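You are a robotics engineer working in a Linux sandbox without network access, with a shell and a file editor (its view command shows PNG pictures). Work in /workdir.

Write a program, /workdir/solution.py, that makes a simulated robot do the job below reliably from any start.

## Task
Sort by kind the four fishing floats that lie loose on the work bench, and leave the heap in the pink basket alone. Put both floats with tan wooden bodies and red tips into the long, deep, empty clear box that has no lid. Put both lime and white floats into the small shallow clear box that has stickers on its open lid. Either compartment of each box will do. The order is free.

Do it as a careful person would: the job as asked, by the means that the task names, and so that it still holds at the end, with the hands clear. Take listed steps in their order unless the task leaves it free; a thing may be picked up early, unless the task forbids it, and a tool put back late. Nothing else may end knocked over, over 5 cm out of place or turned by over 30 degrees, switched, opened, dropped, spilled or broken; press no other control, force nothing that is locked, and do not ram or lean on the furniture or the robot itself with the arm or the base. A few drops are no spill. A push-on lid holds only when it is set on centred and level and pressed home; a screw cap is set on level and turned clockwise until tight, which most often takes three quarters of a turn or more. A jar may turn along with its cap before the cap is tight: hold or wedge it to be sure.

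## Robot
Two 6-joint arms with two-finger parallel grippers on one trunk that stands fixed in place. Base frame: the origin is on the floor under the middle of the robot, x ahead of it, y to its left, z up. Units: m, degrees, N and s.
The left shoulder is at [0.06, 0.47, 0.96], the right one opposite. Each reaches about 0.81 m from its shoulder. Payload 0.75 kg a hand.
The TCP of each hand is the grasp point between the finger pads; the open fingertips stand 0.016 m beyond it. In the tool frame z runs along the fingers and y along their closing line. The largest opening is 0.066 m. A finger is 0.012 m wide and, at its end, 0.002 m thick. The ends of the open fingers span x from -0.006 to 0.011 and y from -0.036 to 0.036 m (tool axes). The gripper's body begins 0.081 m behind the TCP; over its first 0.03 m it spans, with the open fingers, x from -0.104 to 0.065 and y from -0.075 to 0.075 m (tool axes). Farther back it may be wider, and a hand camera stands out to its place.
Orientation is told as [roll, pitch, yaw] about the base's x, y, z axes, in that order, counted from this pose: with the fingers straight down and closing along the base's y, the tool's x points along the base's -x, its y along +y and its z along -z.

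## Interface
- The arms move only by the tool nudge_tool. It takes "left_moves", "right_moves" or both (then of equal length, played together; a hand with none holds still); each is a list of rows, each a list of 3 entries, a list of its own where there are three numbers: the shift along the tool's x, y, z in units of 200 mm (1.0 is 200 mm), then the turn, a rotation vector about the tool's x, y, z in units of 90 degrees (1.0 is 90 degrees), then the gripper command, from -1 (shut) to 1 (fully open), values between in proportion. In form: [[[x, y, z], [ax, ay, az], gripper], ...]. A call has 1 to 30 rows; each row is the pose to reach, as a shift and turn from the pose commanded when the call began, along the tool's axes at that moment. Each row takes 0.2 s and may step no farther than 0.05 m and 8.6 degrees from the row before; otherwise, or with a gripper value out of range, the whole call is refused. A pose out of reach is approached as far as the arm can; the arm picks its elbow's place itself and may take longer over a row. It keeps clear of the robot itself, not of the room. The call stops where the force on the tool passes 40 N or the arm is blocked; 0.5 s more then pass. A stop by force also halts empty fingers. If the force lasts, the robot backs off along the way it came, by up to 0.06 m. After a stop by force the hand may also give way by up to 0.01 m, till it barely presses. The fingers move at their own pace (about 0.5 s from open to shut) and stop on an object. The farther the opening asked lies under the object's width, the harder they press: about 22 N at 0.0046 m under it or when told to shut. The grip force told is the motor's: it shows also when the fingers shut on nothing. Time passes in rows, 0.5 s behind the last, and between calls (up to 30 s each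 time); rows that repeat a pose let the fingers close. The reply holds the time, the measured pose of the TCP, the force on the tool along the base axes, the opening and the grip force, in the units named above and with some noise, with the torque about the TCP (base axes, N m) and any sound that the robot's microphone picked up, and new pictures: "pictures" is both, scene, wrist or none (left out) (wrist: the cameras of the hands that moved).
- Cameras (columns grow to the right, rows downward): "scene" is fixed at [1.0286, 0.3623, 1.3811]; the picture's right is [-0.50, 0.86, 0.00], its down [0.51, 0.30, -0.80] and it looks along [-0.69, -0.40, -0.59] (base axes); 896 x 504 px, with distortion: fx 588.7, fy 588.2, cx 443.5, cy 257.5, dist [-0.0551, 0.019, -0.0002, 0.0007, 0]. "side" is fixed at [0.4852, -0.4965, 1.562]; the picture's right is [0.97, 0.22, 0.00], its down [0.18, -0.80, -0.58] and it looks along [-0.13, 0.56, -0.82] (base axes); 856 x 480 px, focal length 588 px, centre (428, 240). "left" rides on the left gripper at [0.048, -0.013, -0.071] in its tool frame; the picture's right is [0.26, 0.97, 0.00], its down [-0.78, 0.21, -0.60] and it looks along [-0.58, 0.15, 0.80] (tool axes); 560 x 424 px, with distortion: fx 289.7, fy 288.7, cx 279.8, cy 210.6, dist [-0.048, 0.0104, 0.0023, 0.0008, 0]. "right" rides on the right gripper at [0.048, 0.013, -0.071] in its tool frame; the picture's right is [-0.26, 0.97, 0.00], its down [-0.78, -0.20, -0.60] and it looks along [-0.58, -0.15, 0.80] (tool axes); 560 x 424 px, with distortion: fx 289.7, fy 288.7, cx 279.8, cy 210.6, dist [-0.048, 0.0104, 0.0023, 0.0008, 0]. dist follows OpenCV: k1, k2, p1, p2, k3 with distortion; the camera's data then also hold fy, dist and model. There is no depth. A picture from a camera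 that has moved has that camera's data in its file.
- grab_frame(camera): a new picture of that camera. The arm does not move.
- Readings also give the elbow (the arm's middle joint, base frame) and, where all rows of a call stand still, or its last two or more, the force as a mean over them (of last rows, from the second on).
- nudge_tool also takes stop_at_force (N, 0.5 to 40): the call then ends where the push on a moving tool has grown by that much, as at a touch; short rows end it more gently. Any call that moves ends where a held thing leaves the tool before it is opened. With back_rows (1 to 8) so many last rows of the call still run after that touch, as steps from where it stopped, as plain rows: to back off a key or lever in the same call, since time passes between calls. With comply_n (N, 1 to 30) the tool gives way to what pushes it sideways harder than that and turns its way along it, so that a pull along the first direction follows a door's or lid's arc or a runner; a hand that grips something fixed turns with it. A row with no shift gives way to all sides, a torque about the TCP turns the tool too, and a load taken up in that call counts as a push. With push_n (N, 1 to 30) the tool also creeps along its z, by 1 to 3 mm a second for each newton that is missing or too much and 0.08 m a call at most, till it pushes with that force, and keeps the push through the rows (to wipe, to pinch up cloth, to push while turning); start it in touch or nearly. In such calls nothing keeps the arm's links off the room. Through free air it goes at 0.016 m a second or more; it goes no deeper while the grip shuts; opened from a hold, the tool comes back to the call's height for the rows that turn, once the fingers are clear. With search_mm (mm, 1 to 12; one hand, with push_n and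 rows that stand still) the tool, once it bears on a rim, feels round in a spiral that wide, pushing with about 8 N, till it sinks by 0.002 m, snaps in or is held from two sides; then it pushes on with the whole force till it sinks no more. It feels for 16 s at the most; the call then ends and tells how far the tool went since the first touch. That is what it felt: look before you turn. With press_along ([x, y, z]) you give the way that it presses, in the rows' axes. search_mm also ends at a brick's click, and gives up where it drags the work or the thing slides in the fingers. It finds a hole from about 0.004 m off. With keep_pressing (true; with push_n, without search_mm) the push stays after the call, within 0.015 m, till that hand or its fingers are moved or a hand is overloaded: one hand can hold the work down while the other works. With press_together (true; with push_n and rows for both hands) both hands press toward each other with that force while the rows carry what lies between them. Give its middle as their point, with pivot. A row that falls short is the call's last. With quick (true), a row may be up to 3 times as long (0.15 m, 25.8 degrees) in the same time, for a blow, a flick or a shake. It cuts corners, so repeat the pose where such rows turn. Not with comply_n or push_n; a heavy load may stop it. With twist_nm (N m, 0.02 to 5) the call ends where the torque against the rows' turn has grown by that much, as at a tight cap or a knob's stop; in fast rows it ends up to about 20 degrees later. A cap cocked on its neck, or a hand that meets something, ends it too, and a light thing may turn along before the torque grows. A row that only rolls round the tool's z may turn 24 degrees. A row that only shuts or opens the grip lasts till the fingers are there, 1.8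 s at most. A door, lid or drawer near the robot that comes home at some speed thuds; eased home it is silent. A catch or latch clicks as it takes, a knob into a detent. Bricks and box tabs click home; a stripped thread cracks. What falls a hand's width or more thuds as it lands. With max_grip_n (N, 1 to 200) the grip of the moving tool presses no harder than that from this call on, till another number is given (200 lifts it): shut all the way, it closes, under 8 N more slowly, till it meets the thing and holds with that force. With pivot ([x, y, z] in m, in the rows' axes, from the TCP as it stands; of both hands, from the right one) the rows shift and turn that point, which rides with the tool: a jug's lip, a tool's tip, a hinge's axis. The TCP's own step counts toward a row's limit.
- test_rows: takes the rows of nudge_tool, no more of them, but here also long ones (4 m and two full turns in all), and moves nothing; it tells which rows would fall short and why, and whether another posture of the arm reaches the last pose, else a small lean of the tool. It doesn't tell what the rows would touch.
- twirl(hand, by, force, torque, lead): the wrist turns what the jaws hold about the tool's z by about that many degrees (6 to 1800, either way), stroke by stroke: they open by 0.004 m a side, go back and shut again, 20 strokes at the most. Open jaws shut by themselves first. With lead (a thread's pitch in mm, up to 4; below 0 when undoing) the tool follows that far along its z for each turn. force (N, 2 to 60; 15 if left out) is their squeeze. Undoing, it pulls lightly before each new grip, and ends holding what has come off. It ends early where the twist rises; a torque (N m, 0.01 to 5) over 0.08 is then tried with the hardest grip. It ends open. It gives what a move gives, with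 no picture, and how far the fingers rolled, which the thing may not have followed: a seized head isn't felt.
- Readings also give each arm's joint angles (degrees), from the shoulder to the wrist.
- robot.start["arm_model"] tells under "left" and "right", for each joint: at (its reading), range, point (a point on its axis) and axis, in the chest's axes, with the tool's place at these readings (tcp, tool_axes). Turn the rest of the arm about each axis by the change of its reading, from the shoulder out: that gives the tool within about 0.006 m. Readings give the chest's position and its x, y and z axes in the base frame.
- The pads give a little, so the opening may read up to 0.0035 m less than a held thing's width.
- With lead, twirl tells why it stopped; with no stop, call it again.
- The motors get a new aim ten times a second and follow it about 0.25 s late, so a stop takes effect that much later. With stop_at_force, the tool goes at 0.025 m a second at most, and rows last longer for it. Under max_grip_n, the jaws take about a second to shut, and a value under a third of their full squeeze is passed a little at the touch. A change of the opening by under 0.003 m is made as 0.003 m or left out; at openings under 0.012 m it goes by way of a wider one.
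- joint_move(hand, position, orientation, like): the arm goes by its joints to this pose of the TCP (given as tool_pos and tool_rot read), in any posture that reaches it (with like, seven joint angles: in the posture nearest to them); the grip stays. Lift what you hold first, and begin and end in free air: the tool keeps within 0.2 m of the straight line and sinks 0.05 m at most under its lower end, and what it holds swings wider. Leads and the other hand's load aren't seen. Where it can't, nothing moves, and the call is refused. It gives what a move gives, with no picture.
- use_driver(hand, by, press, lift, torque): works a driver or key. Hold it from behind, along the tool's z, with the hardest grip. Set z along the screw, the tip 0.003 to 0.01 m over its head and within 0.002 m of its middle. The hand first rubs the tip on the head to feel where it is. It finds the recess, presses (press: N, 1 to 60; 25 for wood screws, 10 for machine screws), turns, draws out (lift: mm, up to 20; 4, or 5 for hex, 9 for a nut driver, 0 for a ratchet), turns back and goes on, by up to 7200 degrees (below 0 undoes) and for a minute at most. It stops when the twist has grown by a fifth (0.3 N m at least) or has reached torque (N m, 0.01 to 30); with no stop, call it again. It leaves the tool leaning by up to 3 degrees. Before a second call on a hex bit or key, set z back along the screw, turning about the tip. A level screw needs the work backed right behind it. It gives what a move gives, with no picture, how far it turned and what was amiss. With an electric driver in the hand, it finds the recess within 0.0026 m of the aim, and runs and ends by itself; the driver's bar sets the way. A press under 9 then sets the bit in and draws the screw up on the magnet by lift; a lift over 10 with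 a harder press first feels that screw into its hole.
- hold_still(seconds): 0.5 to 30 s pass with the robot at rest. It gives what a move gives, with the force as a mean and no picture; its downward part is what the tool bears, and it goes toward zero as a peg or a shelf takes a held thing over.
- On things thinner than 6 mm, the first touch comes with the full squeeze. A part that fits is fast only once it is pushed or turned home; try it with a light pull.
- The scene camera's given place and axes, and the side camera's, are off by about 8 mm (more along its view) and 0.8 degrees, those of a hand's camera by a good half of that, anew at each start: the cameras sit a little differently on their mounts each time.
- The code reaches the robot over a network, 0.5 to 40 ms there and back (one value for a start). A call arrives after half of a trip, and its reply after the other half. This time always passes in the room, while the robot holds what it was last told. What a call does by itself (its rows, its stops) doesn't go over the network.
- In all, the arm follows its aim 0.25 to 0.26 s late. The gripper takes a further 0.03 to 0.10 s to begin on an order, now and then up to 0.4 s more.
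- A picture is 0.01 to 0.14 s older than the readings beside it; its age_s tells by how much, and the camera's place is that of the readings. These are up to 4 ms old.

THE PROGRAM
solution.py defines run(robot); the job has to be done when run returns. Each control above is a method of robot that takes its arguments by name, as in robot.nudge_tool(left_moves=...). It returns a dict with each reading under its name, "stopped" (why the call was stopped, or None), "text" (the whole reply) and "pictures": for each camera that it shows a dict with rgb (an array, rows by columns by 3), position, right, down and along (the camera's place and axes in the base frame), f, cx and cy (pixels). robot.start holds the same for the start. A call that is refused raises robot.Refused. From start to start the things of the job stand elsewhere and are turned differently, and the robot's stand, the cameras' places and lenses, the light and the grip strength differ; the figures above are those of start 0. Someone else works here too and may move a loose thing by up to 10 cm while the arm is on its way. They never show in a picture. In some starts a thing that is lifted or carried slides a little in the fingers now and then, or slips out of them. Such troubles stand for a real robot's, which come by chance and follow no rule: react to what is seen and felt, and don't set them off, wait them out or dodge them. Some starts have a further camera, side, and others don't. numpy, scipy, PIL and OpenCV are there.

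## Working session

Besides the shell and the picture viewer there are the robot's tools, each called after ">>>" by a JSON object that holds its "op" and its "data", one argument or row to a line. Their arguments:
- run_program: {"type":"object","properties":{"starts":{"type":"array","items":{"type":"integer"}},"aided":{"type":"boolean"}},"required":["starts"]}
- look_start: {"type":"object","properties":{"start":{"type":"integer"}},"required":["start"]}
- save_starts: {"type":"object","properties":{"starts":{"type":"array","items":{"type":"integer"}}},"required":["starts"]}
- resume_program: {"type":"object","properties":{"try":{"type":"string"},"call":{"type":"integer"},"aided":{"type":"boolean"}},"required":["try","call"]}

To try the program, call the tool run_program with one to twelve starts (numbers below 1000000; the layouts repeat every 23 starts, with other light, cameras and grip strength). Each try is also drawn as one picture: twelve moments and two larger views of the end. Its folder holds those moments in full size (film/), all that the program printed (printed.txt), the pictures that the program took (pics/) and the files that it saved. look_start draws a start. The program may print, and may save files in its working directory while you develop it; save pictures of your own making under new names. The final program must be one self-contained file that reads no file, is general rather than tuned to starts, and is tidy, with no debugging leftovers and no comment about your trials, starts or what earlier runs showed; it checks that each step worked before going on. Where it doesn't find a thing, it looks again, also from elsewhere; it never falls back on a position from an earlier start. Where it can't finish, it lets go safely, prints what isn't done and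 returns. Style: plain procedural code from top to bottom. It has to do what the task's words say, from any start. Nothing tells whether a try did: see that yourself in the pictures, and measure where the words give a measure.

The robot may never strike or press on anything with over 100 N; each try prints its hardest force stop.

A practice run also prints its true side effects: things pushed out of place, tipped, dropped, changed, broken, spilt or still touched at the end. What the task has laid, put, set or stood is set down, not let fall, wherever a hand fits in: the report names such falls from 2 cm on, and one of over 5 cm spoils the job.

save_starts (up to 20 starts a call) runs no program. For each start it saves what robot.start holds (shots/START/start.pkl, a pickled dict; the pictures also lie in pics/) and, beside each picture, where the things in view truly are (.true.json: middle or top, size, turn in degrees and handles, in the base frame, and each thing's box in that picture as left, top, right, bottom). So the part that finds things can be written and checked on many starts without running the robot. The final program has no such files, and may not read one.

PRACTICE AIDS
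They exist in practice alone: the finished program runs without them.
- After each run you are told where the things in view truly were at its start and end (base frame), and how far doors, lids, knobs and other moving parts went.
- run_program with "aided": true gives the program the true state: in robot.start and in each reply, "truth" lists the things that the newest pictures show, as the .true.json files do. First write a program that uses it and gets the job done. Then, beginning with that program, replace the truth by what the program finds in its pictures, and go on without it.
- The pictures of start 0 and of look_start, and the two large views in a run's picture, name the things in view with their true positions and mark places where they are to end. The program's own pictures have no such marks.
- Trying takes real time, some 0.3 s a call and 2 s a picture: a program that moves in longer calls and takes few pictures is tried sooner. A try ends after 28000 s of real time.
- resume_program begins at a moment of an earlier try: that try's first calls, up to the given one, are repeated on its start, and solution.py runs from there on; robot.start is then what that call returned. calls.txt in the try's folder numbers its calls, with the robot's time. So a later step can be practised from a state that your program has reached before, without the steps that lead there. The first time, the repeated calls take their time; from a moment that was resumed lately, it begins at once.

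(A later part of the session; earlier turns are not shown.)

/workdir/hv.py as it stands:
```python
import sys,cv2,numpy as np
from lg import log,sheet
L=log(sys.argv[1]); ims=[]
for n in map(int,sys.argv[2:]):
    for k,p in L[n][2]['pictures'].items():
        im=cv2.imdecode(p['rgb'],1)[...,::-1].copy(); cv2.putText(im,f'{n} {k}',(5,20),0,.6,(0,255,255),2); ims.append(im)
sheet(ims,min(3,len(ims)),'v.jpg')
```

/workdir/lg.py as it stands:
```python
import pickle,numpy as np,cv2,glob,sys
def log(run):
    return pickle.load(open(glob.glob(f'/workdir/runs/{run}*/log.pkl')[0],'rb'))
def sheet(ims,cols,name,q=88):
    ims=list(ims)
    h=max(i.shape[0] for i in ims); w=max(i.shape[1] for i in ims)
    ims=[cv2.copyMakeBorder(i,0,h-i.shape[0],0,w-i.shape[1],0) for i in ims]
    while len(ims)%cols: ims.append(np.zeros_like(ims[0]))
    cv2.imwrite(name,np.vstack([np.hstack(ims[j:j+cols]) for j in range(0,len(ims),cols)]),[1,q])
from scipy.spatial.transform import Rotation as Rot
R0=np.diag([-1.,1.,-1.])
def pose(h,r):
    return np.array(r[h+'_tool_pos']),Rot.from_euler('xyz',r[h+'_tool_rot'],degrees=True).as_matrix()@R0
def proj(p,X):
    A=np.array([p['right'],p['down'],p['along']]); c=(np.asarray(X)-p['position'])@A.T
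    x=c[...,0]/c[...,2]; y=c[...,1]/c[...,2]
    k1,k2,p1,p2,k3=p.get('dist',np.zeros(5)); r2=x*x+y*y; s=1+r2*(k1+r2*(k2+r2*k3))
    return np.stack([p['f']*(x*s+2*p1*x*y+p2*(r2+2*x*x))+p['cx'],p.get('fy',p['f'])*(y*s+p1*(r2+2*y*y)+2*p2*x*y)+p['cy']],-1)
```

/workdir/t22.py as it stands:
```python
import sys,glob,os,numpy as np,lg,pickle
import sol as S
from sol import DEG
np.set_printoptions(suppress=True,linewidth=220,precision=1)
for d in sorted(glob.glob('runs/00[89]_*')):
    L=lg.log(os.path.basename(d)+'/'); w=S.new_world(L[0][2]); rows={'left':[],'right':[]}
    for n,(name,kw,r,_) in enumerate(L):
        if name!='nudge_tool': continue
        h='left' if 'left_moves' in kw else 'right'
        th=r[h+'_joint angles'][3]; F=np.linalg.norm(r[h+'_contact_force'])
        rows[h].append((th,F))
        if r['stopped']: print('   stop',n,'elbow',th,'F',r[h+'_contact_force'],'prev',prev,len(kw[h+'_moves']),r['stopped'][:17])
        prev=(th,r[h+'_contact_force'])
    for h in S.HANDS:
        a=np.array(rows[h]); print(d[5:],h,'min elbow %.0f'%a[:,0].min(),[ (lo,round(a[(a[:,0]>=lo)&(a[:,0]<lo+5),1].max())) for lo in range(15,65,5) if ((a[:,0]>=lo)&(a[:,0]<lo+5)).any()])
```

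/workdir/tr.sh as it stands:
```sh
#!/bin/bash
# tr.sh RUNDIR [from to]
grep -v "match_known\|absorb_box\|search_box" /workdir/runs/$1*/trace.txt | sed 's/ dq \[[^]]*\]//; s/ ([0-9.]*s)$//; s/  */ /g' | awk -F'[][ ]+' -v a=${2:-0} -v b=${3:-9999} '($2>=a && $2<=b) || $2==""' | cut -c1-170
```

```bash
cd /workdir && sed -i "s#lg.log(os.path.basename(d)+'/')#pickle.load(open(d+'/log.pkl','rb'))#" t22.py && OMP_NUM_THREADS=1 python t22.py
```

```text
008_start1 left min elbow 34 [(30, 26), (35, 35), (40, 32), (45, 17), (50, 28), (60, 25)]
008_start1 right min elbow 50 [(50, 30), (55, 26)]
008_start2 left min elbow 34 [(30, 21), (35, 37), (40, 29), (45, 30), (50, 26), (55, 23)]
008_start2 right min elbow 41 [(40, 37), (60, 26)]
008_start3 left min elbow 36 [(35, 34), (40, 35), (45, 33)]
008_start3 right min elbow 53 [(50, 9), (55, 26), (60, 24)]
   stop 78 elbow 36.9 F [4.3, -6.5, 2.6] prev (35.4, [-21.1, 24.7, 4.4]) 6 stopped in row 3 
   stop 115 elbow 36.3 F [-15.8, 9.6, -3.0] prev (35.2, [-28.9, 18.8, 1.5]) 5 stopped in row 4 
   stop 117 elbow 36.8 F [9.5, -6.9, 2.8] prev (36.3, [-15.8, 9.6, -3.0]) 24 stopped in row 3 
   stop 225 elbow 35.6 F [1.3, -1.0, 0.3] prev (34.5, [-29.0, 15.5, 1.5]) 5 stopped in row 4 
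   stop 292 elbow 36.2 F [-16.7, 8.1, -2.3] prev (34.0, [-13.2, 8.2, 3.2]) 5 stopped in row 4 
009_start10 left min elbow 32 [(30, 34), (35, 35), (40, 33), (45, 30), (50, 32), (55, 29), (60, 17)]
009_start10 right min elbow 36 [(35, 12), (40, 32), (45, 35), (50, 27), (55, 27), (60, 7)]
009_start11 left min elbow 35 [(30, 15), (35, 32), (40, 33), (45, 30), (50, 25), (55, 25), (60, 5)]
009_start11 right min elbow 35 [(35, 15), (40, 36), (50, 29), (55, 11), (60, 26)]
009_start4 left min elbow 36 [(35, 33), (40, 29), (45, 31), (50, 26), (55, 12)]
009_start4 right min elbow 40 [(40, 33), (45, 21), (50, 5), (55, 21), (60, 22)]
009_start5 left min elbow 34 [(30, 10), (35, 36), (40, 33), (45, 31), (55, 16)]
009_start5 right min elbow 55 [(55, 27), (60, 27)]
009_start6 left min elbow 37 [(35, 31), (40, 30), (45, 30), (55, 25), (60, 23)]
009_start6 right min elbow 39 [(35, 10), (40, 32), (50, 11), (55, 27)]
009_start7 left min elbow 35 [(35, 34), (40, 30), (45, 27), (50, 12), (55, 21), (60, 23)]
009_start7 right min elbow 39 [(35, 12), (40, 24), (55, 10), (60, 27)]
009_start8 left min elbow 33 [(30, 28), (35, 32), (40, 29), (60, 22)]
009_start8 right min elbow 58 [(55, 8), (60, 24)]
   stop 68 elbow 36.2 F [1.8, -1.5, -0.7] prev (34.8, [-26.8, 23.8, 0.7]) 5 stopped in row 4 
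   stop 181 elbow 34.3 F [11.7, -9.7, 3.4] prev (33.8, [15.2, -12.5, 0.2]) 23 stopped in row 3 
   stop 183 elbow 35.4 F [15.3, -11.1, 2.8] prev (34.3, [11.7, -9.7, 3.4]) 22 stopped in row 5 
009_start9 left min elbow 32 [(30, 37), (35, 36), (40, 35), (45, 31), (50, 31), (55, 31), (60, 24)]
009_start9 right min elbow 71 []
```

```bash
cd /workdir && ./tr.sh 009_start9 160 200; echo; ./tr.sh 009_start10 30 70
```

```text
[161 263.5] see_floats scene wooden [568.9 266.9 766.4] 57 L0.91 S0.7 | wooden [608.7 44.1 769.4] 301 L0.85 S0.2 | lime [421.7 -93.8 769.4] 83 L0.77 S0.7
[161 263.5] see_floats side wooden [566.8 267.2 766.4] 56 L0.86 S0.5 | lime [426.3 -97. 769.4] 197 L0.75 S0.6 | wooden [609.1 46. 769.4] 305 L0.75 S0.3
[161 263.5] plan_transfer left g 0.1 [-1. -0. 1. 29.] r 4.0 deep [ -4. -3. 30. -60. -15. 2.] fall 11
[162 270.6] drive left n19 at [545. 234. 907.] err [-2.6 -1.7 -0.1] F [-23.6, 11.7, -2.2] w 0.0659
[163 270.6] see_floats left wooden [566.5 268.3 766.4] 56 L0.88 S0.7
[163 270.6] plan_grasp left g 0.1 [-1. -0. 1. 29.]
[164 273.7] drive left n11 at [569. 271. 814.] err [-0.3 -0.3 -0. ] F [6.2, -2.2, 5.2] w 0.0300
[165 273.7] see_floats left wooden [565.8 267.4 766.4] 55 L0.89 S0.8
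[165 273.7] plan_grasp left g 0.1 [-1. -0. 1. 29.]
[166 275.6] drive left n5 at [568. 270. 790.] err [-0.4 -0.4 -1.1] F [3.7, -1.5, 3.7] w 0.0300
[167 276.6] drive left n1 at [569. 272. 785.] err [0.5 0.6 0.7] F [4.9, -2.4, 5.9] w 0.0300
[168 277.5] drive left n1 at [569. 272. 781.] err [0.7 0.3 0.8] F [4.6, -2.6, 6.4] w 0.0300
[169 278.4] drive left n1 at [569. 272. 777.] err [0.4 0.6 0.7] F [-5.9, 0.9, 8.2] w 0.0300
[170 279.3] drive left n1 at [569. 272. 777.] err [0.6 0.5 3.6] F [-6.9, 1.1, 9.4] w 0.0304
[171 280.4] lower short 9.2
[172 282.8] TRUTH wooden float [0.564, 0.269, 0.766] 58.0 45
[172 282.8] set_fingers left 0.000 -> 0.0114 12.9N z 777.2
[173 284.3] TRUTH wooden float [0.562, 0.268, 0.792] 58.0 44
[173 284.3] drive left n4 at [566. 271. 804.] err [-2.2 0. -2.4] F [-2.3, 1.4, -9.0] w 0.0114
[174 284.3] see_held_float (array([4. , 0. , 9.7]), array([-1. , 0. , -0.01])) -> (array([ 5.9, 0. , 10.7]), array([-0.99, 0.06, -0.12]), np.float64(0.84))
[174 284.3] plan_release r 4.5 deep [ -4. -3. 30. -60. -14. 2.] fall 12
[174 284.3] carry_height 0.870
[175 290.1] TRUTH wooden float [0.59, 0.058, 0.856] -31.0 58
[176 291.5] TRUTH wooden float [0.592, 0.034, 0.857] -42.0 57
[176 291.5] drive left n27 at [592. 33. 870.] err [0.2 1.1 0.2] F [-16.7, 13.7, 1.3] w 0.0112
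[177 291.5] see_held_float (array([ 5.9, 0. , 10.7]), array([-0.99, 0.06, -0.12])) -> (array([ 5.6, 0. , 11.9]), array([-0.99, 0.03, -0.15]), np.float64(0.65))
[177 291.5] plan_release r 4.5 deep [ -5. -3. 30. -60. -14. 1.] fall 12
[177 291.5] carry_height 0.870
[178 293.4] TRUTH wooden float [0.587, 0.034, 0.843] -43.0 56
[178 293.4] drive left n4 at [587. 33. 855.] err [-3.4 0.7 -6.6] F [-14.0, 11.3, 0.9] w 0.0112
[179 294.3] TRUTH wooden float [0.593, 0.034, 0.841] -43.0 56
[179 294.3] drive left n1 at [593. 33. 854.] err [-1.1 1. 0.7] F [-29.8, 22.5, -0.7] w 0.0112
[180 295.4] lower short 58.8
[180 295.4] PRINT setback: the hand is held up on the way down
[180 295.4] plan_release r 0.1 [0.566 0.267 0.766] [75. -6. -1. 1. 1. 1.] fall 1
[180 295.4] carry_height 0.870
[181 296.9] STOPPED stopped in row 3 (left hand): the force on the tool passed its limit at 40 N (the readings are from after the stop); the commanded pose is now the mea
[181 296.9] TRUTH wooden float [0.593, 0.035, 0.847] -43.0 56
[182 297.6] PRINT setback: stopped in row 3 (left hand): the force on the tool passed its limit at 40 N (the readings are from after the stop); the commanded pose is now 
[182 297.6] plan_release r 0.1 [0.566 0.267 0.766] [75. -6. -1. 0. 1. 1.] fall 1
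[182 297.6] carry_height 0.870
[183 299.5] STOPPED stopped in row 5 (left hand): the force on the tool passed its limit at 40 N (the readings are from after the stop); the commanded pose is now the mea
[183 299.5] TRUTH wooden float [0.594, 0.045, 0.858] -38.0 57
[184 300.2] TRUTH wooden float [0.593, 0.046, 0.858] -38.0 57
[184 300.2] PRINT setback: stopped in row 5 (left hand): the force on the tool passed its limit at 40 N (the readings are from after the stop); the commanded pose is now 
[184 300.2] plan_release r 0.1 [0.566 0.267 0.766] [75. -5. -1. 0. 1. 1.] fall 1
[184 300.2] carry_height 0.840
[185 305.8] TRUTH wooden float [0.566, 0.269, 0.828] 54.0 45
[185 305.8] drive left n23 at [570. 273. 840.] err [-0.1 -0.5 -0.3] F [25.2, -10.7, -4.1] w 0.0112
[186 305.8] see_held_float (array([ 5.6, 0. , 11.9]), array([-0.99, 0.03, -0.15])) -> (array([ 4.9, 0. , 12.8]), array([-0.99, 0.02, -0.16]), np.float64(0.83))
[186 305.8] plan_release r 0.2 [0.566 0.267 0.766] [75. -5. -1. 0. 1. 1.] fall 1
[186 305.8] carry_height 0.820
[187 307.6] TRUTH wooden float [0.565, 0.27, 0.823] 54.0 45
[187 307.6] drive left n4 at [569. 273. 834.] err [-0.5 0.2 1.8] F [6.4, -1.3, 5.1] w 0.0112
[188 308.5] TRUTH wooden float [0.566, 0.269, 0.814] 54.0 46
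[188 308.5] drive left n1 at [570. 272. 825.] err [-0.1 -0.4 2.1] F [5.5, -1.4, 5.6] w 0.0112
[189 309.4] TRUTH wooden float [0.565, 0.267, 0.803] 54.0 46
[189 309.4] drive left n1 at [570. 272. 814.] err [ 0.2 -0.5 0.5] F [-0.4, 0.0, 4.4] w 0.0112
[190 310.3] TRUTH wooden float [0.565, 0.266, 0.795] 53.0 46
[190 310.3] drive left n1 at [570. 272. 807.] err [ 0.4 -0.8 1.6] F [5.3, -2.7, 5.9] w 0.0112
[191 311.2] TRUTH wooden float [0.564, 0.267, 0.786] 54.0 46
[191 311.2] drive left n1 at [570. 272. 797.] err [ 0.1 -0.2 0.6] F [5.2, -1.2, 5.6] w 0.0112
[192 312.2] TRUTH wooden float [0.565, 0.267, 0.781] 53.0 46
[192 312.2] drive left n1 at [570. 272. 793.] err [ 0.4 -0.4 1.5] F [6.0, -1.7, 5.6] w 0.0112
[193 313.1] TRUTH wooden float [0.565, 0.267, 0.777] 53.0 46
[193 313.1] drive left n1 at [570. 272. 789.] err [ 0.5 -0.4 1.7] F [5.1, -1.6, 5.0] w 0.0112
[194 314.0] TRUTH wooden float [0.565, 0.267, 0.774] 53.0 46
[194 314.0] drive left n1 at [570. 272. 786.] err [ 0.5 -0.4 1.7] F [2.5, -0.9, 5.7] w 0.0112
[195 315.0] TRUTH wooden float [0.564, 0.267, 0.771] 53.0 46
[195 315.0] drive left n1 at [570. 272. 783.] err [ 0. -0.2 1.6] F [1.9, -0.4, 5.5] w 0.0112
[196 315.9] TRUTH wooden float [0.563, 0.267, 0.766] 53.0 45
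[196 315.9] drive left n1 at [569. 273. 778.] err [-1.2 0.2 -0.2] F [-9.5, 3.3, 5.9] w 0.0112
[196 315.9] lower short -1.6
[197 318.0] set_fingers left 0.021 -> 0.0213 0.0N z 777.8
[198 320.8] drive left n10 at [568. 272. 869.] err [-0.3 -0.6 -1.4] F [-1.0, 0.8, -8.2] w 0.0213
[199 322.1] set_fingers left 0.066 -> 0.0655 0.1N z 870.1
[200 326.3] drive left n17 at [ 330. 419. 1001.] err [ 0.4 -1.3 1.1] F [14.4, -3.7, 2.7] w 0.0655

[ 30 76.2] drive left n1 at [517. 64. 778.] err [-0.7 0.5 1.9] F [-12.5, 12.2, 7.8] w 0.0291
[ 31 77.2] drive left n1 at [517. 64. 778.] err [-0.7 0.4 4.9] F [-18.3, 17.8, 11.1] w 0.0293
[ 32 78.3] lower short 8.6
[ 33 80.5] TRUTH large lime float [0.516, 0.062, 0.767] -10.0 4
[ 33 80.5] set_fingers left 0.000 -> 0.0119 12.9N z 778.3
[ 34 82.0] TRUTH large lime float [0.516, 0.062, 0.797] -10.0 4
[ 34 82.0] drive left n4 at [517. 63. 808.] err [-0.1 -0.3 0.3] F [2.4, -2.5, -8.0] w 0.0119
[ 35 82.0] see_held_float (array([ 4. , -0. , 10.7]), array([-0.96, 0. , 0.26])) -> (array([5.7, 0. , 9.1]), array([-0.98, 0.06, 0.17]), np.float64(0.9))
[ 35 82.0] plan_release r 29.5 shallow [ -8. -9. 42. -26. 1. 7.] fall 16
[ 35 82.0] carry_height 0.835
[ 36 87.5] TRUTH large lime float [0.522, -0.121, 0.83] -60.0 40
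[ 36 87.5] drive left n22 at [ 522. -112. 838.] err [0.8 0.2 3.5] F [3.3, -3.9, 3.6] w 0.0119
[ 37 87.5] see_held_float (array([5.7, 0. , 9.1]), array([-0.98, 0.06, 0.17])) -> (array([ 3.9, 0. , 10.5]), array([-0.99, -0.01, 0.16]), np.float64(0.75))
[ 37 87.5] plan_release r 18.6 shallow [ -6. -9. 42. -27. 3. 7.] fall 15
[ 37 87.5] carry_height 0.830
[ 38 89.7] TRUTH large lime float [0.521, -0.115, 0.819] -59.0 39
[ 38 89.7] drive left n4 at [ 520. -107. 827.] err [ 0.7 2. -0.2] F [-3.8, 3.1, 5.2] w 0.0119
[ 39 90.8] TRUTH large lime float [0.52, -0.118, 0.81] -58.0 39
[ 39 90.8] drive left n1 at [ 519. -110. 818.] err [ 0.4 1.5 -0.2] F [-16.6, 18.8, 5.5] w 0.0119
[ 40 91.8] TRUTH large lime float [0.519, -0.119, 0.803] -59.0 39
[ 40 91.8] drive left n1 at [ 518. -111. 811.] err [-1. 0.5 0.2] F [-22.3, 23.8, 6.4] w 0.0119
[ 41 92.7] TRUTH large lime float [0.519, -0.119, 0.798] -59.0 39
[ 41 92.7] drive left n1 at [ 518. -111. 806.] err [-0.7 0.5 -0.1] F [-21.8, 23.1, 6.3] w 0.0119
[ 42 93.7] TRUTH large lime float [0.52, -0.119, 0.798] -59.0 39
[ 42 93.7] drive left n1 at [ 519. -111. 806.] err [ 0.2 -0.1 3. ] F [4.5, -4.4, 3.8] w 0.0119
[ 43 94.9] TRUTH large lime float [0.52, -0.119, 0.796] -59.0 39
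[ 43 94.9] lower short 11.3
[ 43 94.9] PRINT setback: the hand is held up on the way down
[ 43 94.9] plan_release r 0.9 [0.516 0.064 0.766] [-93. -0. 12. -3. 0. 1.] fall 3
[ 43 94.9] carry_height 0.830
[ 44 100.4] TRUTH large lime float [0.509, 0.062, 0.82] -130.0 17
[ 44 100.4] drive left n22 at [509. 65. 831.] err [0.4 1.7 1.3] F [22.8, -21.7, -4.8] w 0.0119
[ 45 100.4] see_held_float (array([ 3.9, 0. , 10.5]), array([-0.99, -0.01, 0.16])) -> (array([ 4. , 0. , 11.3]), array([-0.98, 0.09, 0.15]), np.float64(0.85))
[ 45 100.4] plan_release r 0.7 [0.516 0.064 0.766] [-94. -0. 12. -3. 0. 1.] fall 2
[ 45 100.4] carry_height 0.820
[ 46 102.3] TRUTH large lime float [0.509, 0.062, 0.811] -131.0 17
[ 46 102.3] drive left n4 at [510. 64. 823.] err [1.2 1.3 0.6] F [3.9, -4.6, 5.3] w 0.0119
[ 47 103.3] TRUTH large lime float [0.507, 0.06, 0.803] -131.0 17
[ 47 103.3] drive left n1 at [508. 63. 815.] err [0.4 1.1 1.6] F [4.5, -3.5, 5.3] w 0.0119
[ 48 104.3] TRUTH large lime float [0.507, 0.06, 0.795] -131.0 17
[ 48 104.3] drive left n1 at [508. 62. 806.] err [0.4 0.6 2.1] F [4.4, -3.3, 4.9] w 0.0119
[ 49 105.2] TRUTH large lime float [0.506, 0.06, 0.785] -131.0 17
[ 49 105.2] drive left n1 at [507. 63. 796.] err [ 0. 1. -0.3] F [-3.3, 3.6, 5.4] w 0.0119
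[ 50 106.2] TRUTH large lime float [0.507, 0.059, 0.782] -131.0 17
[ 50 106.2] drive left n1 at [508. 61. 793.] err [ 0.1 -0.8 1.7] F [4.9, -3.9, 5.2] w 0.0119
[ 51 107.1] TRUTH large lime float [0.506, 0.059, 0.777] -131.0 17
[ 51 107.1] drive left n1 at [507. 61. 788.] err [-0.3 -0.5 0.8] F [3.7, -2.8, 4.4] w 0.0119
[ 52 108.1] TRUTH large lime float [0.507, 0.059, 0.775] -131.0 17
[ 52 108.1] drive left n1 at [508. 61. 787.] err [ 0.1 -0.9 2.5] F [1.5, 0.3, 4.4] w 0.0119
[ 53 109.1] TRUTH large lime float [0.506, 0.059, 0.772] -131.0 17
[ 53 109.1] drive left n1 at [507. 61. 784.] err [-0. -0.7 2.4] F [1.0, -0.3, 5.3] w 0.0119
[ 54 110.0] TRUTH large lime float [0.506, 0.06, 0.767] -131.0 17
[ 54 110.0] drive left n1 at [507. 62. 778.] err [-0.8 0.3 -0.4] F [-7.3, 7.1, 4.8] w 0.0119
[ 54 110.0] lower short -1.1
[ 55 111.8] TRUTH large lime float [0.508, 0.06, 0.767] -131.0 4
[ 55 111.8] set_fingers left 0.021 -> 0.0204 0.2N z 778.6
[ 56 114.6] drive left n10 at [506. 62. 870.] err [-1.1 0.4 -0.2] F [-1.3, 0.8, -8.8] w 0.0209
[ 57 116.6] set_fingers left 0.066 -> 0.0657 0.1N z 870.0
[ 59 123.1] drive left n22 at [ 330. 419. 1000.] err [-0. -1. 0.2] F [14.0, -3.5, 1.8] w 0.0657
[ 61 123.1] see_floats scene wooden [600.7 227.6 766.4] 243 L0.86 S0.6 | lime [513.6 64.3 766.4] 229 L0.88 S0.7 | wooden [518.1 169.3 766.4] 271 L0.86 S0.6 | lime [335. -
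[ 61 123.1] see_floats side lime [513.3 64. 766.4] 230 L0.83 S0.6 | lime [333.9 -12.2 766.4] 326 L0.84 S0.6 | wooden [600.1 227.7 766.4] 243 L0.78 S0.4 | wooden [517.8 16
[ 61 123.1] plan_transfer left g 2.6 [-0. 8. 0. 27.] r 14.7 shallow [ -3. -5. -4. -25. 1. 4.] fall 14
[ 62 136.5] drive left n22 at [526. 109. 905.] err [-0.1 2. 0.2] F [-22.7, 16.5, -3.4] w 0.0657
[ 63 136.5] see_floats left lime [514. 63.5 766.4] 230 L0.95 S1.0 | wooden [517.4 167.9 766.4] 274 L0.88 S0.8 | lime [338.2 -14. 766.4] 149 L0.79 S0.6
[ 63 136.5] plan_grasp left g 2.8 [-0. 8. 0. 27.]
[ 64 139.8] drive left n11 at [510. 61. 819.] err [ 0. -0.4 3. ] F [4.0, -2.9, 5.9] w 0.0269
[ 65 139.8] see_floats left lime [514.1 63.9 766.4] 230 L0.96 S1.1
[ 65 139.8] plan_grasp left g 2.7 [-0. 8. -0. 27.]
[ 66 141.8] drive left n5 at [511. 62. 796.] err [0.5 0.4 2.6] F [4.0, -4.3, 6.0] w 0.0269
[ 67 142.8] drive left n1 at [510. 63. 787.] err [0.6 1.2 1.3] F [5.1, -4.0, 4.8] w 0.0269
[ 68 143.8] drive left n1 at [510. 63. 781.] err [-0. 1.3 0.8] F [-1.1, 0.6, 4.9] w 0.0269
[ 69 144.7] drive left n1 at [510. 62. 778.] err [0.4 0.8 1.7] F [-2.5, 2.6, 6.4] w 0.0269
[ 70 145.7] drive left n1 at [510. 62. 778.] err [0.5 0.7 4.7] F [-6.6, 6.9, 8.8] w 0.0272
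```

```bash
cd /workdir && cat t10.py util.py | head -90; ./tr.sh 009_start11 120 150
```

```text
import sys,time
from util import load
from sol import *
NAMES={'deep':'deep sorting box','shallow':'labelled sorting box'}
def tworld(i):
    s,th=load(i); w=new_world(s)
    for b in BOXES:
        t=[t for t in th if t['name']==NAMES[b]][0]; forget(w,b,np.r_[t['centre'][:2],t['yaw']*DEG]); w['found'].add(b)
    F=[]
    for t in th:
        if 'float' in t['name']:
            k='lime' if 'lime' in t['name'] else 'wooden'
            c=np.r_[t['centre'][:2],BENCH+FLOAT_RADIUS]-(0.004*level(t['yaw']*DEG) if k=='lime' else 0)
            F.append(dict(kind=k,centre=c,yaw=t['yaw']*DEG))
    return w,F,th
if __name__=='__main__':
  for i in range(int(sys.argv[1]),int(sys.argv[2])):
    w,F,th=tworld(i)
    for f in F:
        t0=time.time(); w['floats']=[g for g in F if g is not f]
        g,r=plan_transfer(w,f); t1=time.time()-t0
        again=[round(plan_release(w,g['hand'],g['held'],r['box'],r['spot'])['cost'],1) for _ in range(3)]
        tcp,axes=r['pose']; room=clearance(w,tcp[None],axes[None],np.array([LETTING_GO]),g['held'],r['box'])[0]
        fall=(tcp+axes@g['held']['centre'])[2]-BENCH-WALL-FLOAT_RADIUS
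        print('%2d %s %s'%(i,f['kind'][0],f['centre'][:2].round(2)),g['hand'][0],'g %.1f'%g['cost'],(g['choice']/[DEG,DEG,DEG,1e-3]).round().astype(int),'| r %.1f'%r['cost'],r['box'],(r['choice']/[DEG,DEG,DEG,1e-3,1e-3,1e-3]).round().astype(int),'room %.0f fall %.0f'%(room*1e3,fall*1e3),'%.1fs'%t1,again,flush=True)
import pickle,json,numpy as np,cv2,glob,os
def load(i):
    s=pickle.load(open(f'/workdir/shots/{i}/start.pkl','rb'))
    th={}
    for c in ['scene','side','left','right']:
        f=f'/workdir/shots/{i}/pics/000_{c}.true.json'
        if os.path.exists(f):
            for t in json.load(open(f))['things']:
                th[(t['name'],tuple(t['centre']))]=t
    return s,list(th.values())
[120 207.3] TRUTH large lime float [0.512, -0.21, 0.774] -3.0 6
[120 207.3] drive right n1 at [ 512. -210. 785.] err [-0.7 -0.1 -0.8] F [5.4, 1.4, 4.8] w 0.0120
[120 207.3] lower short -1.4
[121 208.6] TRUTH large lime float [0.512, -0.209, 0.77] -3.0 4
[121 208.6] set_fingers right 0.021 -> 0.0208 0.0N z 783.9
[122 211.1] drive right n9 at [ 512. -211. 869.] err [-0.6 -0.6 -1. ] F [-3.6, -1.9, -8.8] w 0.0208
[123 212.4] set_fingers right 0.066 -> 0.0660 0.1N z 870.2
[124 214.8] drive right n8 at [ 435. -228. 961.] err [0.8 0. 1.3] F [17.2, 10.1, 0.3] w 0.0660
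[125 214.8] see_floats right lime [ 510.7 -209.9 769.4] -4 L0.91 S0.8
[125 214.8] PRINT a lime float is set down in the shallow box
[126 218.3] drive right n12 at [ 311. -399. 1000.] err [0.8 0.6 0.4] F [12.6, 5.0, 2.3] w 0.0660
[128 218.3] see_floats scene lime [ 509.7 -210.8 769.4] -5 L0.93 S0.8 | wooden [624.7 78.7 769.4] 130 L0.81 S0.6 | lime [444.8 86.7 766.4] 215 L0.86 S0.7 | wooden [543.8 
[128 218.3] see_floats side lime [445.6 84.2 766.4] 211 L0.85 S0.7 | lime [ 509.8 -214.3 769.4] -5 L0.90 S0.6 | wooden [543.3 -0.8 769.4] 135 L0.82 S0.4 | wooden [624.2 7
[128 218.3] plan_transfer right g 2.0 [ 3. -0. -27. 30.] r 1.9 shallow [86. 1. 9. 35. -0. 2.] fall 6
[129 228.5] drive right n22 at [366. 23. 871.] err [-0.6 -1.1 -0.9] F [-9.0, -17.1, 1.5] w 0.0660
[130 228.5] see_floats right lime [448.4 90.2 766.4] 213 L0.95 S0.8
[130 228.5] plan_grasp right g 2.3 [ 4. 0. -29. 30.]
[131 233.0] drive right n17 at [447. 89. 817.] err [0.5 0. 0.2] F [3.9, 8.9, 5.1] w 0.0300
[132 233.0] see_floats right lime [447.7 89.3 766.4] 216 L0.97 S1.1
[132 233.0] plan_grasp right g 2.2 [ 4. -0. -28. 30.]
[133 235.0] drive right n5 at [446. 87. 793.] err [ 0.1 -1.2 -0.7] F [0.8, 2.1, 4.6] w 0.0300
[134 235.9] drive right n1 at [447. 90. 786.] err [ 0.4 0.5 -0.5] F [-18.0, -30.2, 2.9] w 0.0300
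[135 236.8] drive right n1 at [446. 91. 785.] err [0.3 1.8 3.2] F [2.7, 2.5, 4.9] w 0.0300
[136 238.0] lower short 14.8
[136 238.0] PRINT setback: the fingers have landed on something
[137 240.5] drive right n9 at [448. 90. 871.] err [ 0.6 -0.9 0.9] F [-3.8, -6.6, -8.7] w 0.0300
[138 241.9] set_fingers right 0.066 -> 0.0660 0.0N z 871.6
[140 248.4] drive right n26 at [ 311. -402. 1001.] err [ 1.4 -1.5 1. ] F [13.3, 4.2, 2.5] w 0.0660
[142 248.4] see_floats scene lime [ 509.2 -210.7 769.4] -4 L0.93 S0.8 | wooden [624.4 78.8 769.4] 129 L0.81 S0.6 | lime [444.5 86.9 766.4] 215 L0.87 S0.7 | wooden [543.4 
[142 248.4] see_floats side lime [445.4 84.4 766.4] 212 L0.85 S0.7 | lime [ 509.2 -214.2 769.4] 356 L0.90 S0.6 | wooden [543. -0.5 769.4] 135 L0.82 S0.4 | wooden [624. 76
[142 248.4] plan_transfer right g 2.0 [ 4. 0. -27. 31.] r 1.8 shallow [21. 9. -4. 35. 13. 1.] fall 6
[143 259.3] drive right n22 at [368. 23. 872.] err [-0.7 -1.2 -1.7] F [-9.7, -17.6, 2.2] w 0.0660
[144 259.3] see_floats right lime [447.6 89.9 766.4] 213 L0.95 S0.8
[144 259.3] plan_grasp right g 2.2 [ 5. 0. -28. 31.]
[145 263.7] drive right n17 at [447. 87. 815.] err [ 0.8 -1.6 -1.3] F [0.2, 0.2, 5.0] w 0.0308
[146 263.7] see_floats right lime [446.5 89.2 766.4] 215 L0.97 S1.0
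[146 263.7] plan_grasp right g 2.2 [ 5. 0. -28. 31.]
[147 265.6] drive right n5 at [445. 87. 794.] err [ 0.1 -0.7 1.1] F [4.7, 8.9, 4.8] w 0.0308
[148 266.5] drive right n1 at [444. 87. 785.] err [-0.6 -1.8 -1.3] F [-16.8, -27.6, 4.1] w 0.0308
[149 267.5] drive right n1 at [445. 88. 782.] err [-0.4 -0.9 0.4] F [-16.8, -27.2, 5.2] w 0.0308
[150 268.5] drive right n1 at [445. 90. 782.] err [0.1 1.2 4.2] F [-8.5, -12.9, 7.7] w 0.0308
```

```bash
cd /workdir && grep -n "PRINT" runs/009_start8/trace.txt; ./tr.sh 009_start8 | grep -v "^\[.*drive\|see_floats" | tail -60 | cut -c1-150; ls runs/009_start8 runs/009_start8/film
```

```text
128:[ 54 102.7] PRINT a wooden float is set down in the deep box
202:[ 88 161.3] PRINT a lime float is set down in the shallow box
285:[124 217.3] PRINT a wooden float is set down in the deep box
358:[155 267.0] PRINT a lime float is set down in the shallow box
384:[164 288.6] PRINT done: both wooden floats lie in the deep box and both lime floats in the shallow box
[102 188.6] TRUTH wooden float [0.529, 0.239, 0.766] -121.0 4
[102 188.6] set_fingers left 0.000 -> 0.0113 14.5N z 777.7
[103 190.2] TRUTH wooden float [0.525, 0.238, 0.795] -121.0 4
[104 190.2] see_held_float (array([ 4. , -0. , 9.7]), array([-1. , -0. , -0.01])) -> (array([ 3. , 0. , 10.8]), array([-0.99, -0. , -0.12]), np.float6
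[104 190.2] plan_release r 5.8 deep [ -8. -6. 34. -60. -18. 1.] fall 13
[104 190.2] carry_height 0.870
[105 195.8] TRUTH wooden float [0.627, 0.071, 0.859] -49.0 38
[106 196.9] TRUTH wooden float [0.63, 0.065, 0.861] -46.0 39
[107 196.9] see_held_float (array([ 3. , 0. , 10.8]), array([-0.99, -0. , -0.12])) -> (array([ 2.1, 0. , 12.3]), array([-0.99, -0. , -0.13]), np.float
[107 196.9] plan_release r 6.2 deep [ -9. -5. 34. -58. -19. 1.] fall 13
[107 196.9] carry_height 0.870
[108 199.0] TRUTH wooden float [0.629, 0.067, 0.851] -48.0 39
[109 199.9] TRUTH wooden float [0.632, 0.069, 0.844] -48.0 39
[110 200.8] TRUTH wooden float [0.632, 0.069, 0.835] -47.0 39
[111 201.7] TRUTH wooden float [0.632, 0.069, 0.827] -47.0 39
[112 202.7] TRUTH wooden float [0.632, 0.069, 0.817] -47.0 39
[113 203.6] TRUTH wooden float [0.632, 0.069, 0.808] -47.0 39
[114 204.5] TRUTH wooden float [0.632, 0.07, 0.802] -47.0 39
[115 205.4] TRUTH wooden float [0.632, 0.07, 0.796] -47.0 39
[116 206.4] TRUTH wooden float [0.632, 0.07, 0.791] -47.0 39
[117 207.3] TRUTH wooden float [0.632, 0.07, 0.787] -47.0 39
[118 208.2] TRUTH wooden float [0.632, 0.07, 0.785] -47.0 39
[119 209.2] TRUTH wooden float [0.631, 0.07, 0.781] -47.0 38
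[119 209.2] lower short -2.5
[120 210.9] TRUTH wooden float [0.644, 0.082, 0.769] -40.0 4
[120 210.9] TRUTH wooden float [0.627, 0.069, 0.769] -53.0 45
[120 210.9] set_fingers left 0.021 -> 0.0213 0.0N z 791.3
[122 215.0] set_fingers left 0.066 -> 0.0660 0.2N z 872.5
[124 217.3] PRINT a wooden float is set down in the deep box
[127 222.2] plan_transfer right g 0.0 [-0. -0. 0. 30.] r 2.1 shallow [ 12. 4. -1. -31. 1. 6.] fall 7
[129 231.5] plan_grasp right g 0.0 [-0. -0. 0. 30.]
[131 234.9] plan_grasp right g 0.0 [-0. -0. 0. 30.]
[137 241.7] lower short 10.1
[138 243.8] set_fingers right 0.000 -> 0.0119 12.7N z 779.7
[139 245.3] TRUTH large lime float [0.365, -0.065, 0.796] -107.0 4
[140 245.3] see_held_float (array([4. , 0. , 9.7]), array([ 1., -0., 0.])) -> (array([ 6.1, 0. , 11.6]), array([1. , 0.03, 0.04]), np.float64(0.9))
[140 245.3] plan_release r 1.8 shallow [ 13. 4. -1. -30. 1. 6.] fall 7
[140 245.3] carry_height 0.825
[141 250.1] TRUTH large lime float [0.488, -0.154, 0.812] -132.0 5
[142 250.1] see_held_float (array([ 6.1, 0. , 11.6]), array([1. , 0.03, 0.04])) -> (array([ 6.2, 0. , 13.8]), array([1. , 0.01, 0.03]), np.float64(0.8
[142 250.1] plan_release r 1.6 shallow [ 12. 4. -1. -30. 1. 6.] fall 6
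[142 250.1] carry_height 0.830
[143 252.3] TRUTH large lime float [0.49, -0.155, 0.81] -132.0 5
[144 253.3] TRUTH large lime float [0.488, -0.154, 0.801] -132.0 5
[145 254.2] TRUTH large lime float [0.488, -0.154, 0.795] -132.0 5
[146 255.1] TRUTH large lime float [0.488, -0.154, 0.79] -132.0 5
[147 256.1] TRUTH large lime float [0.488, -0.153, 0.786] -132.0 5
[148 257.0] TRUTH large lime float [0.488, -0.153, 0.782] -132.0 5
[149 257.9] TRUTH large lime float [0.488, -0.154, 0.779] -132.0 5
[150 258.8] TRUTH large lime float [0.487, -0.154, 0.777] -132.0 5
[150 258.8] lower short -0.5
[151 260.6] TRUTH large lime float [0.484, -0.151, 0.77] -130.0 36
[151 260.6] set_fingers right 0.021 -> 0.0209 0.2N z 789.0
[152 263.1] TRUTH large lime float [0.483, -0.15, 0.77] -130.0 45
[153 264.6] set_fingers right 0.066 -> 0.0657 0.2N z 873.1
[155 267.0] PRINT a lime float is set down in the shallow box
[164 288.6] PRINT done: both wooden floats lie in the deep box and both lime floats in the shallow box
[164 288.6] left [-0.1 0.6 -0.7 -0.1 -1.6 -2.5 -2.5 -2.3 1.8 -6.3 -1. 11.9 -0.5 -0.5 -0.4]
[164 288.6] right [ 0.6 0. -0.1 -2.4 -0.9 0.5 0.1 -2.3 0.7 2.4 -1.2 1.7 -0.2 0.1 -0.2]
[164 288.6] cpu 42
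runs/009_start8:
calls.txt
film
film.png
log.pkl
pics
printed.txt
solution.py
trace.txt

runs/009_start8/film:
00_0s.png
01_20s.png
02_48s.png
03_72s.png
04_90s.png
05_107s.png
06_138s.png
07_165s.png
08_185s.png
09_217s.png
10_265s.png
11_289s.png
```

```bash
cd /workdir && ./tr.sh 009_start8 70 90 | grep -v "see_floats" | cut -c1-150; ./tr.sh 009_start8 154 165 | cut -c1-200;  python hv.py 009_start8 88 155 142
```

```text
[ 70 129.9] see_held_float (array([ 4. , -0. , 9.7]), array([-1., -0., -0.])) -> (array([7.1, 0. , 8.9]), array([-1. , 0.01, -0.1 ]), np.float64(0.85)
[ 70 129.9] plan_release r 4.7 shallow [10. 1. 36. 30. 12. 4.] fall 13
[ 70 129.9] carry_height 0.835
[ 71 135.5] TRUTH large lime float [0.442, -0.118, 0.823] -45.0 39
[ 72 136.4] TRUTH large lime float [0.441, -0.123, 0.824] -44.0 40
[ 72 136.4] drive left n25 at [ 445. -124. 837.] err [ 0.3 -0.1 1.8] F [-16.4, 26.9, 1.1] w 0.0119
[ 73 136.4] see_held_float (array([7.1, 0. , 8.9]), array([-1. , 0.01, -0.1 ])) -> (array([ 5.7, 0. , 10.5]), array([-0.99, 0.06, -0.14]), np.float64(
[ 73 136.4] plan_release r 4.6 shallow [10. 1. 36. 29. 12. 3.] fall 12
[ 73 136.4] carry_height 0.835
[ 74 138.3] TRUTH large lime float [0.441, -0.123, 0.816] -44.0 40
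[ 74 138.3] drive left n4 at [ 445. -124. 828.] err [-0.7 0.3 0.7] F [-2.0, 1.8, 4.6] w 0.0119
[ 75 139.2] TRUTH large lime float [0.442, -0.123, 0.808] -44.0 40
[ 75 139.2] drive left n1 at [ 445. -124. 820.] err [-0.7 0.3 2.1] F [-13.2, 18.8, 3.7] w 0.0119
[ 76 140.2] TRUTH large lime float [0.442, -0.122, 0.798] -44.0 40
[ 76 140.2] drive left n1 at [ 446. -123. 810.] err [-0.5 0.8 -0.2] F [3.1, -5.3, 4.2] w 0.0119
[ 77 141.1] TRUTH large lime float [0.443, -0.123, 0.795] -44.0 40
[ 77 141.1] drive left n1 at [ 446. -124. 807.] err [-0.3 0.5 1.4] F [2.1, -4.6, 5.3] w 0.0119
[ 78 142.0] TRUTH large lime float [0.442, -0.121, 0.79] -44.0 40
[ 78 142.0] drive left n1 at [ 446. -122. 802.] err [-0.3 1.6 0.8] F [1.5, -4.1, 5.3] w 0.0119
[ 79 143.0] TRUTH large lime float [0.444, -0.122, 0.788] -44.0 40
[ 79 143.0] drive left n1 at [ 447. -123. 800.] err [0.8 1.2 1.1] F [-17.7, 24.9, 4.7] w 0.0119
[ 80 143.9] TRUTH large lime float [0.444, -0.122, 0.785] -44.0 40
[ 80 143.9] drive left n1 at [ 447. -123. 797.] err [1. 0.9 1.4] F [-16.8, 24.3, 4.2] w 0.0119
[ 81 144.8] TRUTH large lime float [0.444, -0.122, 0.781] -44.0 40
[ 81 144.8] drive left n1 at [ 447. -123. 793.] err [0.7 1.2 0.4] F [-15.6, 23.9, 5.8] w 0.0119
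[ 81 144.8] lower short -0.4
[ 82 147.0] TRUTH large lime float [0.446, -0.125, 0.778] -45.0 33
[ 82 147.0] set_fingers left 0.021 -> 0.0209 0.1N z 793.6
[ 83 149.5] drive left n9 at [ 448. -123. 871.] err [ 1.7 -0.3 0.8] F [0.0, 0.3, -8.4] w 0.0209
[ 84 151.1] set_fingers left 0.066 -> 0.0659 0.0N z 872.2
[ 86 158.1] drive left n28 at [ 331. 419. 1001.] err [ 0.8 -1. 1.3] F [12.4, -2.4, 0.9] w 0.0659
[ 87 161.3] drive right n12 at [ 406. -193. 959.] err [ 1.1 -0.8 -1. ] F [-12.1, -11.1, -3.5] w 0.0660
[ 88 161.3] PRINT a lime float is set down in the shallow box
[ 89 165.0] drive right n12 at [ 310. -398. 1002.] err [-0.1 2.3 1.5] F [11.5, 4.9, 2.1] w 0.0660
[154 267.0] drive right n8 at [ 404. -192. 963.] err [ 0.4 -0.4 3.2] F [15.0, 10.4, 0.6] w 0.0657
[155 267.0] see_floats right lime [ 490.7 -150.6 769.4] 232 L0.96 S1.0 | lime [ 449.9 -122.3 769.4] 331 L0.94 S0.9 | wooden [633.9 67.6 769.4] 311 L0.74 S0.2
[155 267.0] PRINT a lime float is set down in the shallow box
[156 270.6] drive right n12 at [ 310. -398. 1001.] err [0.1 1.7 0.9] F [11.0, 4.2, 2.0] w 0.0657
[158 270.6] see_floats scene wooden [649.8 80.6 769.4] 318 L0.86 S0.5 | wooden [633. 67. 769.4] 306 L0.85 S0.5 | lime [ 491.1 -149.3 769.4] 231 L0.85 S0.7 | lime [ 444.4 
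[158 270.6] see_floats side lime [ 494.5 -153.5 769.4] 227 L0.85 S0.5 | lime [ 456.5 -133.8 769.4] 135 L0.81 S0.6
[159 277.0] drive left n18 at [562. 179. 947.] err [-0.2 1.4 1.5] F [-24.0, 14.9, -5.1] w 0.0660
[160 277.0] see_floats left wooden [634.2 67.6 769.4] 307 L0.87 S0.7 | wooden [650.7 81.2 769.4] 320 L0.87 S0.7
[161 281.9] drive left n18 at [ 330. 420. 1000.] err [0.3 0. 0. ] F [11.9, -3.3, 1.4] w 0.0660
[162 285.1] drive right n12 at [ 404. -194. 961.] err [ 0.2 -1.5 0.7] F [-11.9, -11.2, -4.4] w 0.0657
[163 285.1] see_floats right lime [ 490.9 -150. 769.4] 231 L0.97 S1.0 | lime [ 450.2 -121.6 769.4] 331 L0.94 S0.9
[164 288.6] drive right n12 at [ 310. -400. 1001.] err [-0.1 -0.2 0.7] F [11.7, 4.7, 2.4] w 0.0657
[164 288.6] PRINT done: both wooden floats lie in the deep box and both lime floats in the shallow box
[164 288.6] left [-0.1 0.6 -0.7 -0.1 -1.6 -2.5 -2.5 -2.3 1.8 -6.3 -1. 11.9 -0.5 -0.5 -0.4]
[164 288.6] right [ 0.6 0. -0.1 -2.4 -0.9 0.5 0.1 -2.3 0.7 2.4 -1.2 1.7 -0.2 0.1 -0.2]
[164 288.6] cpu 42
```

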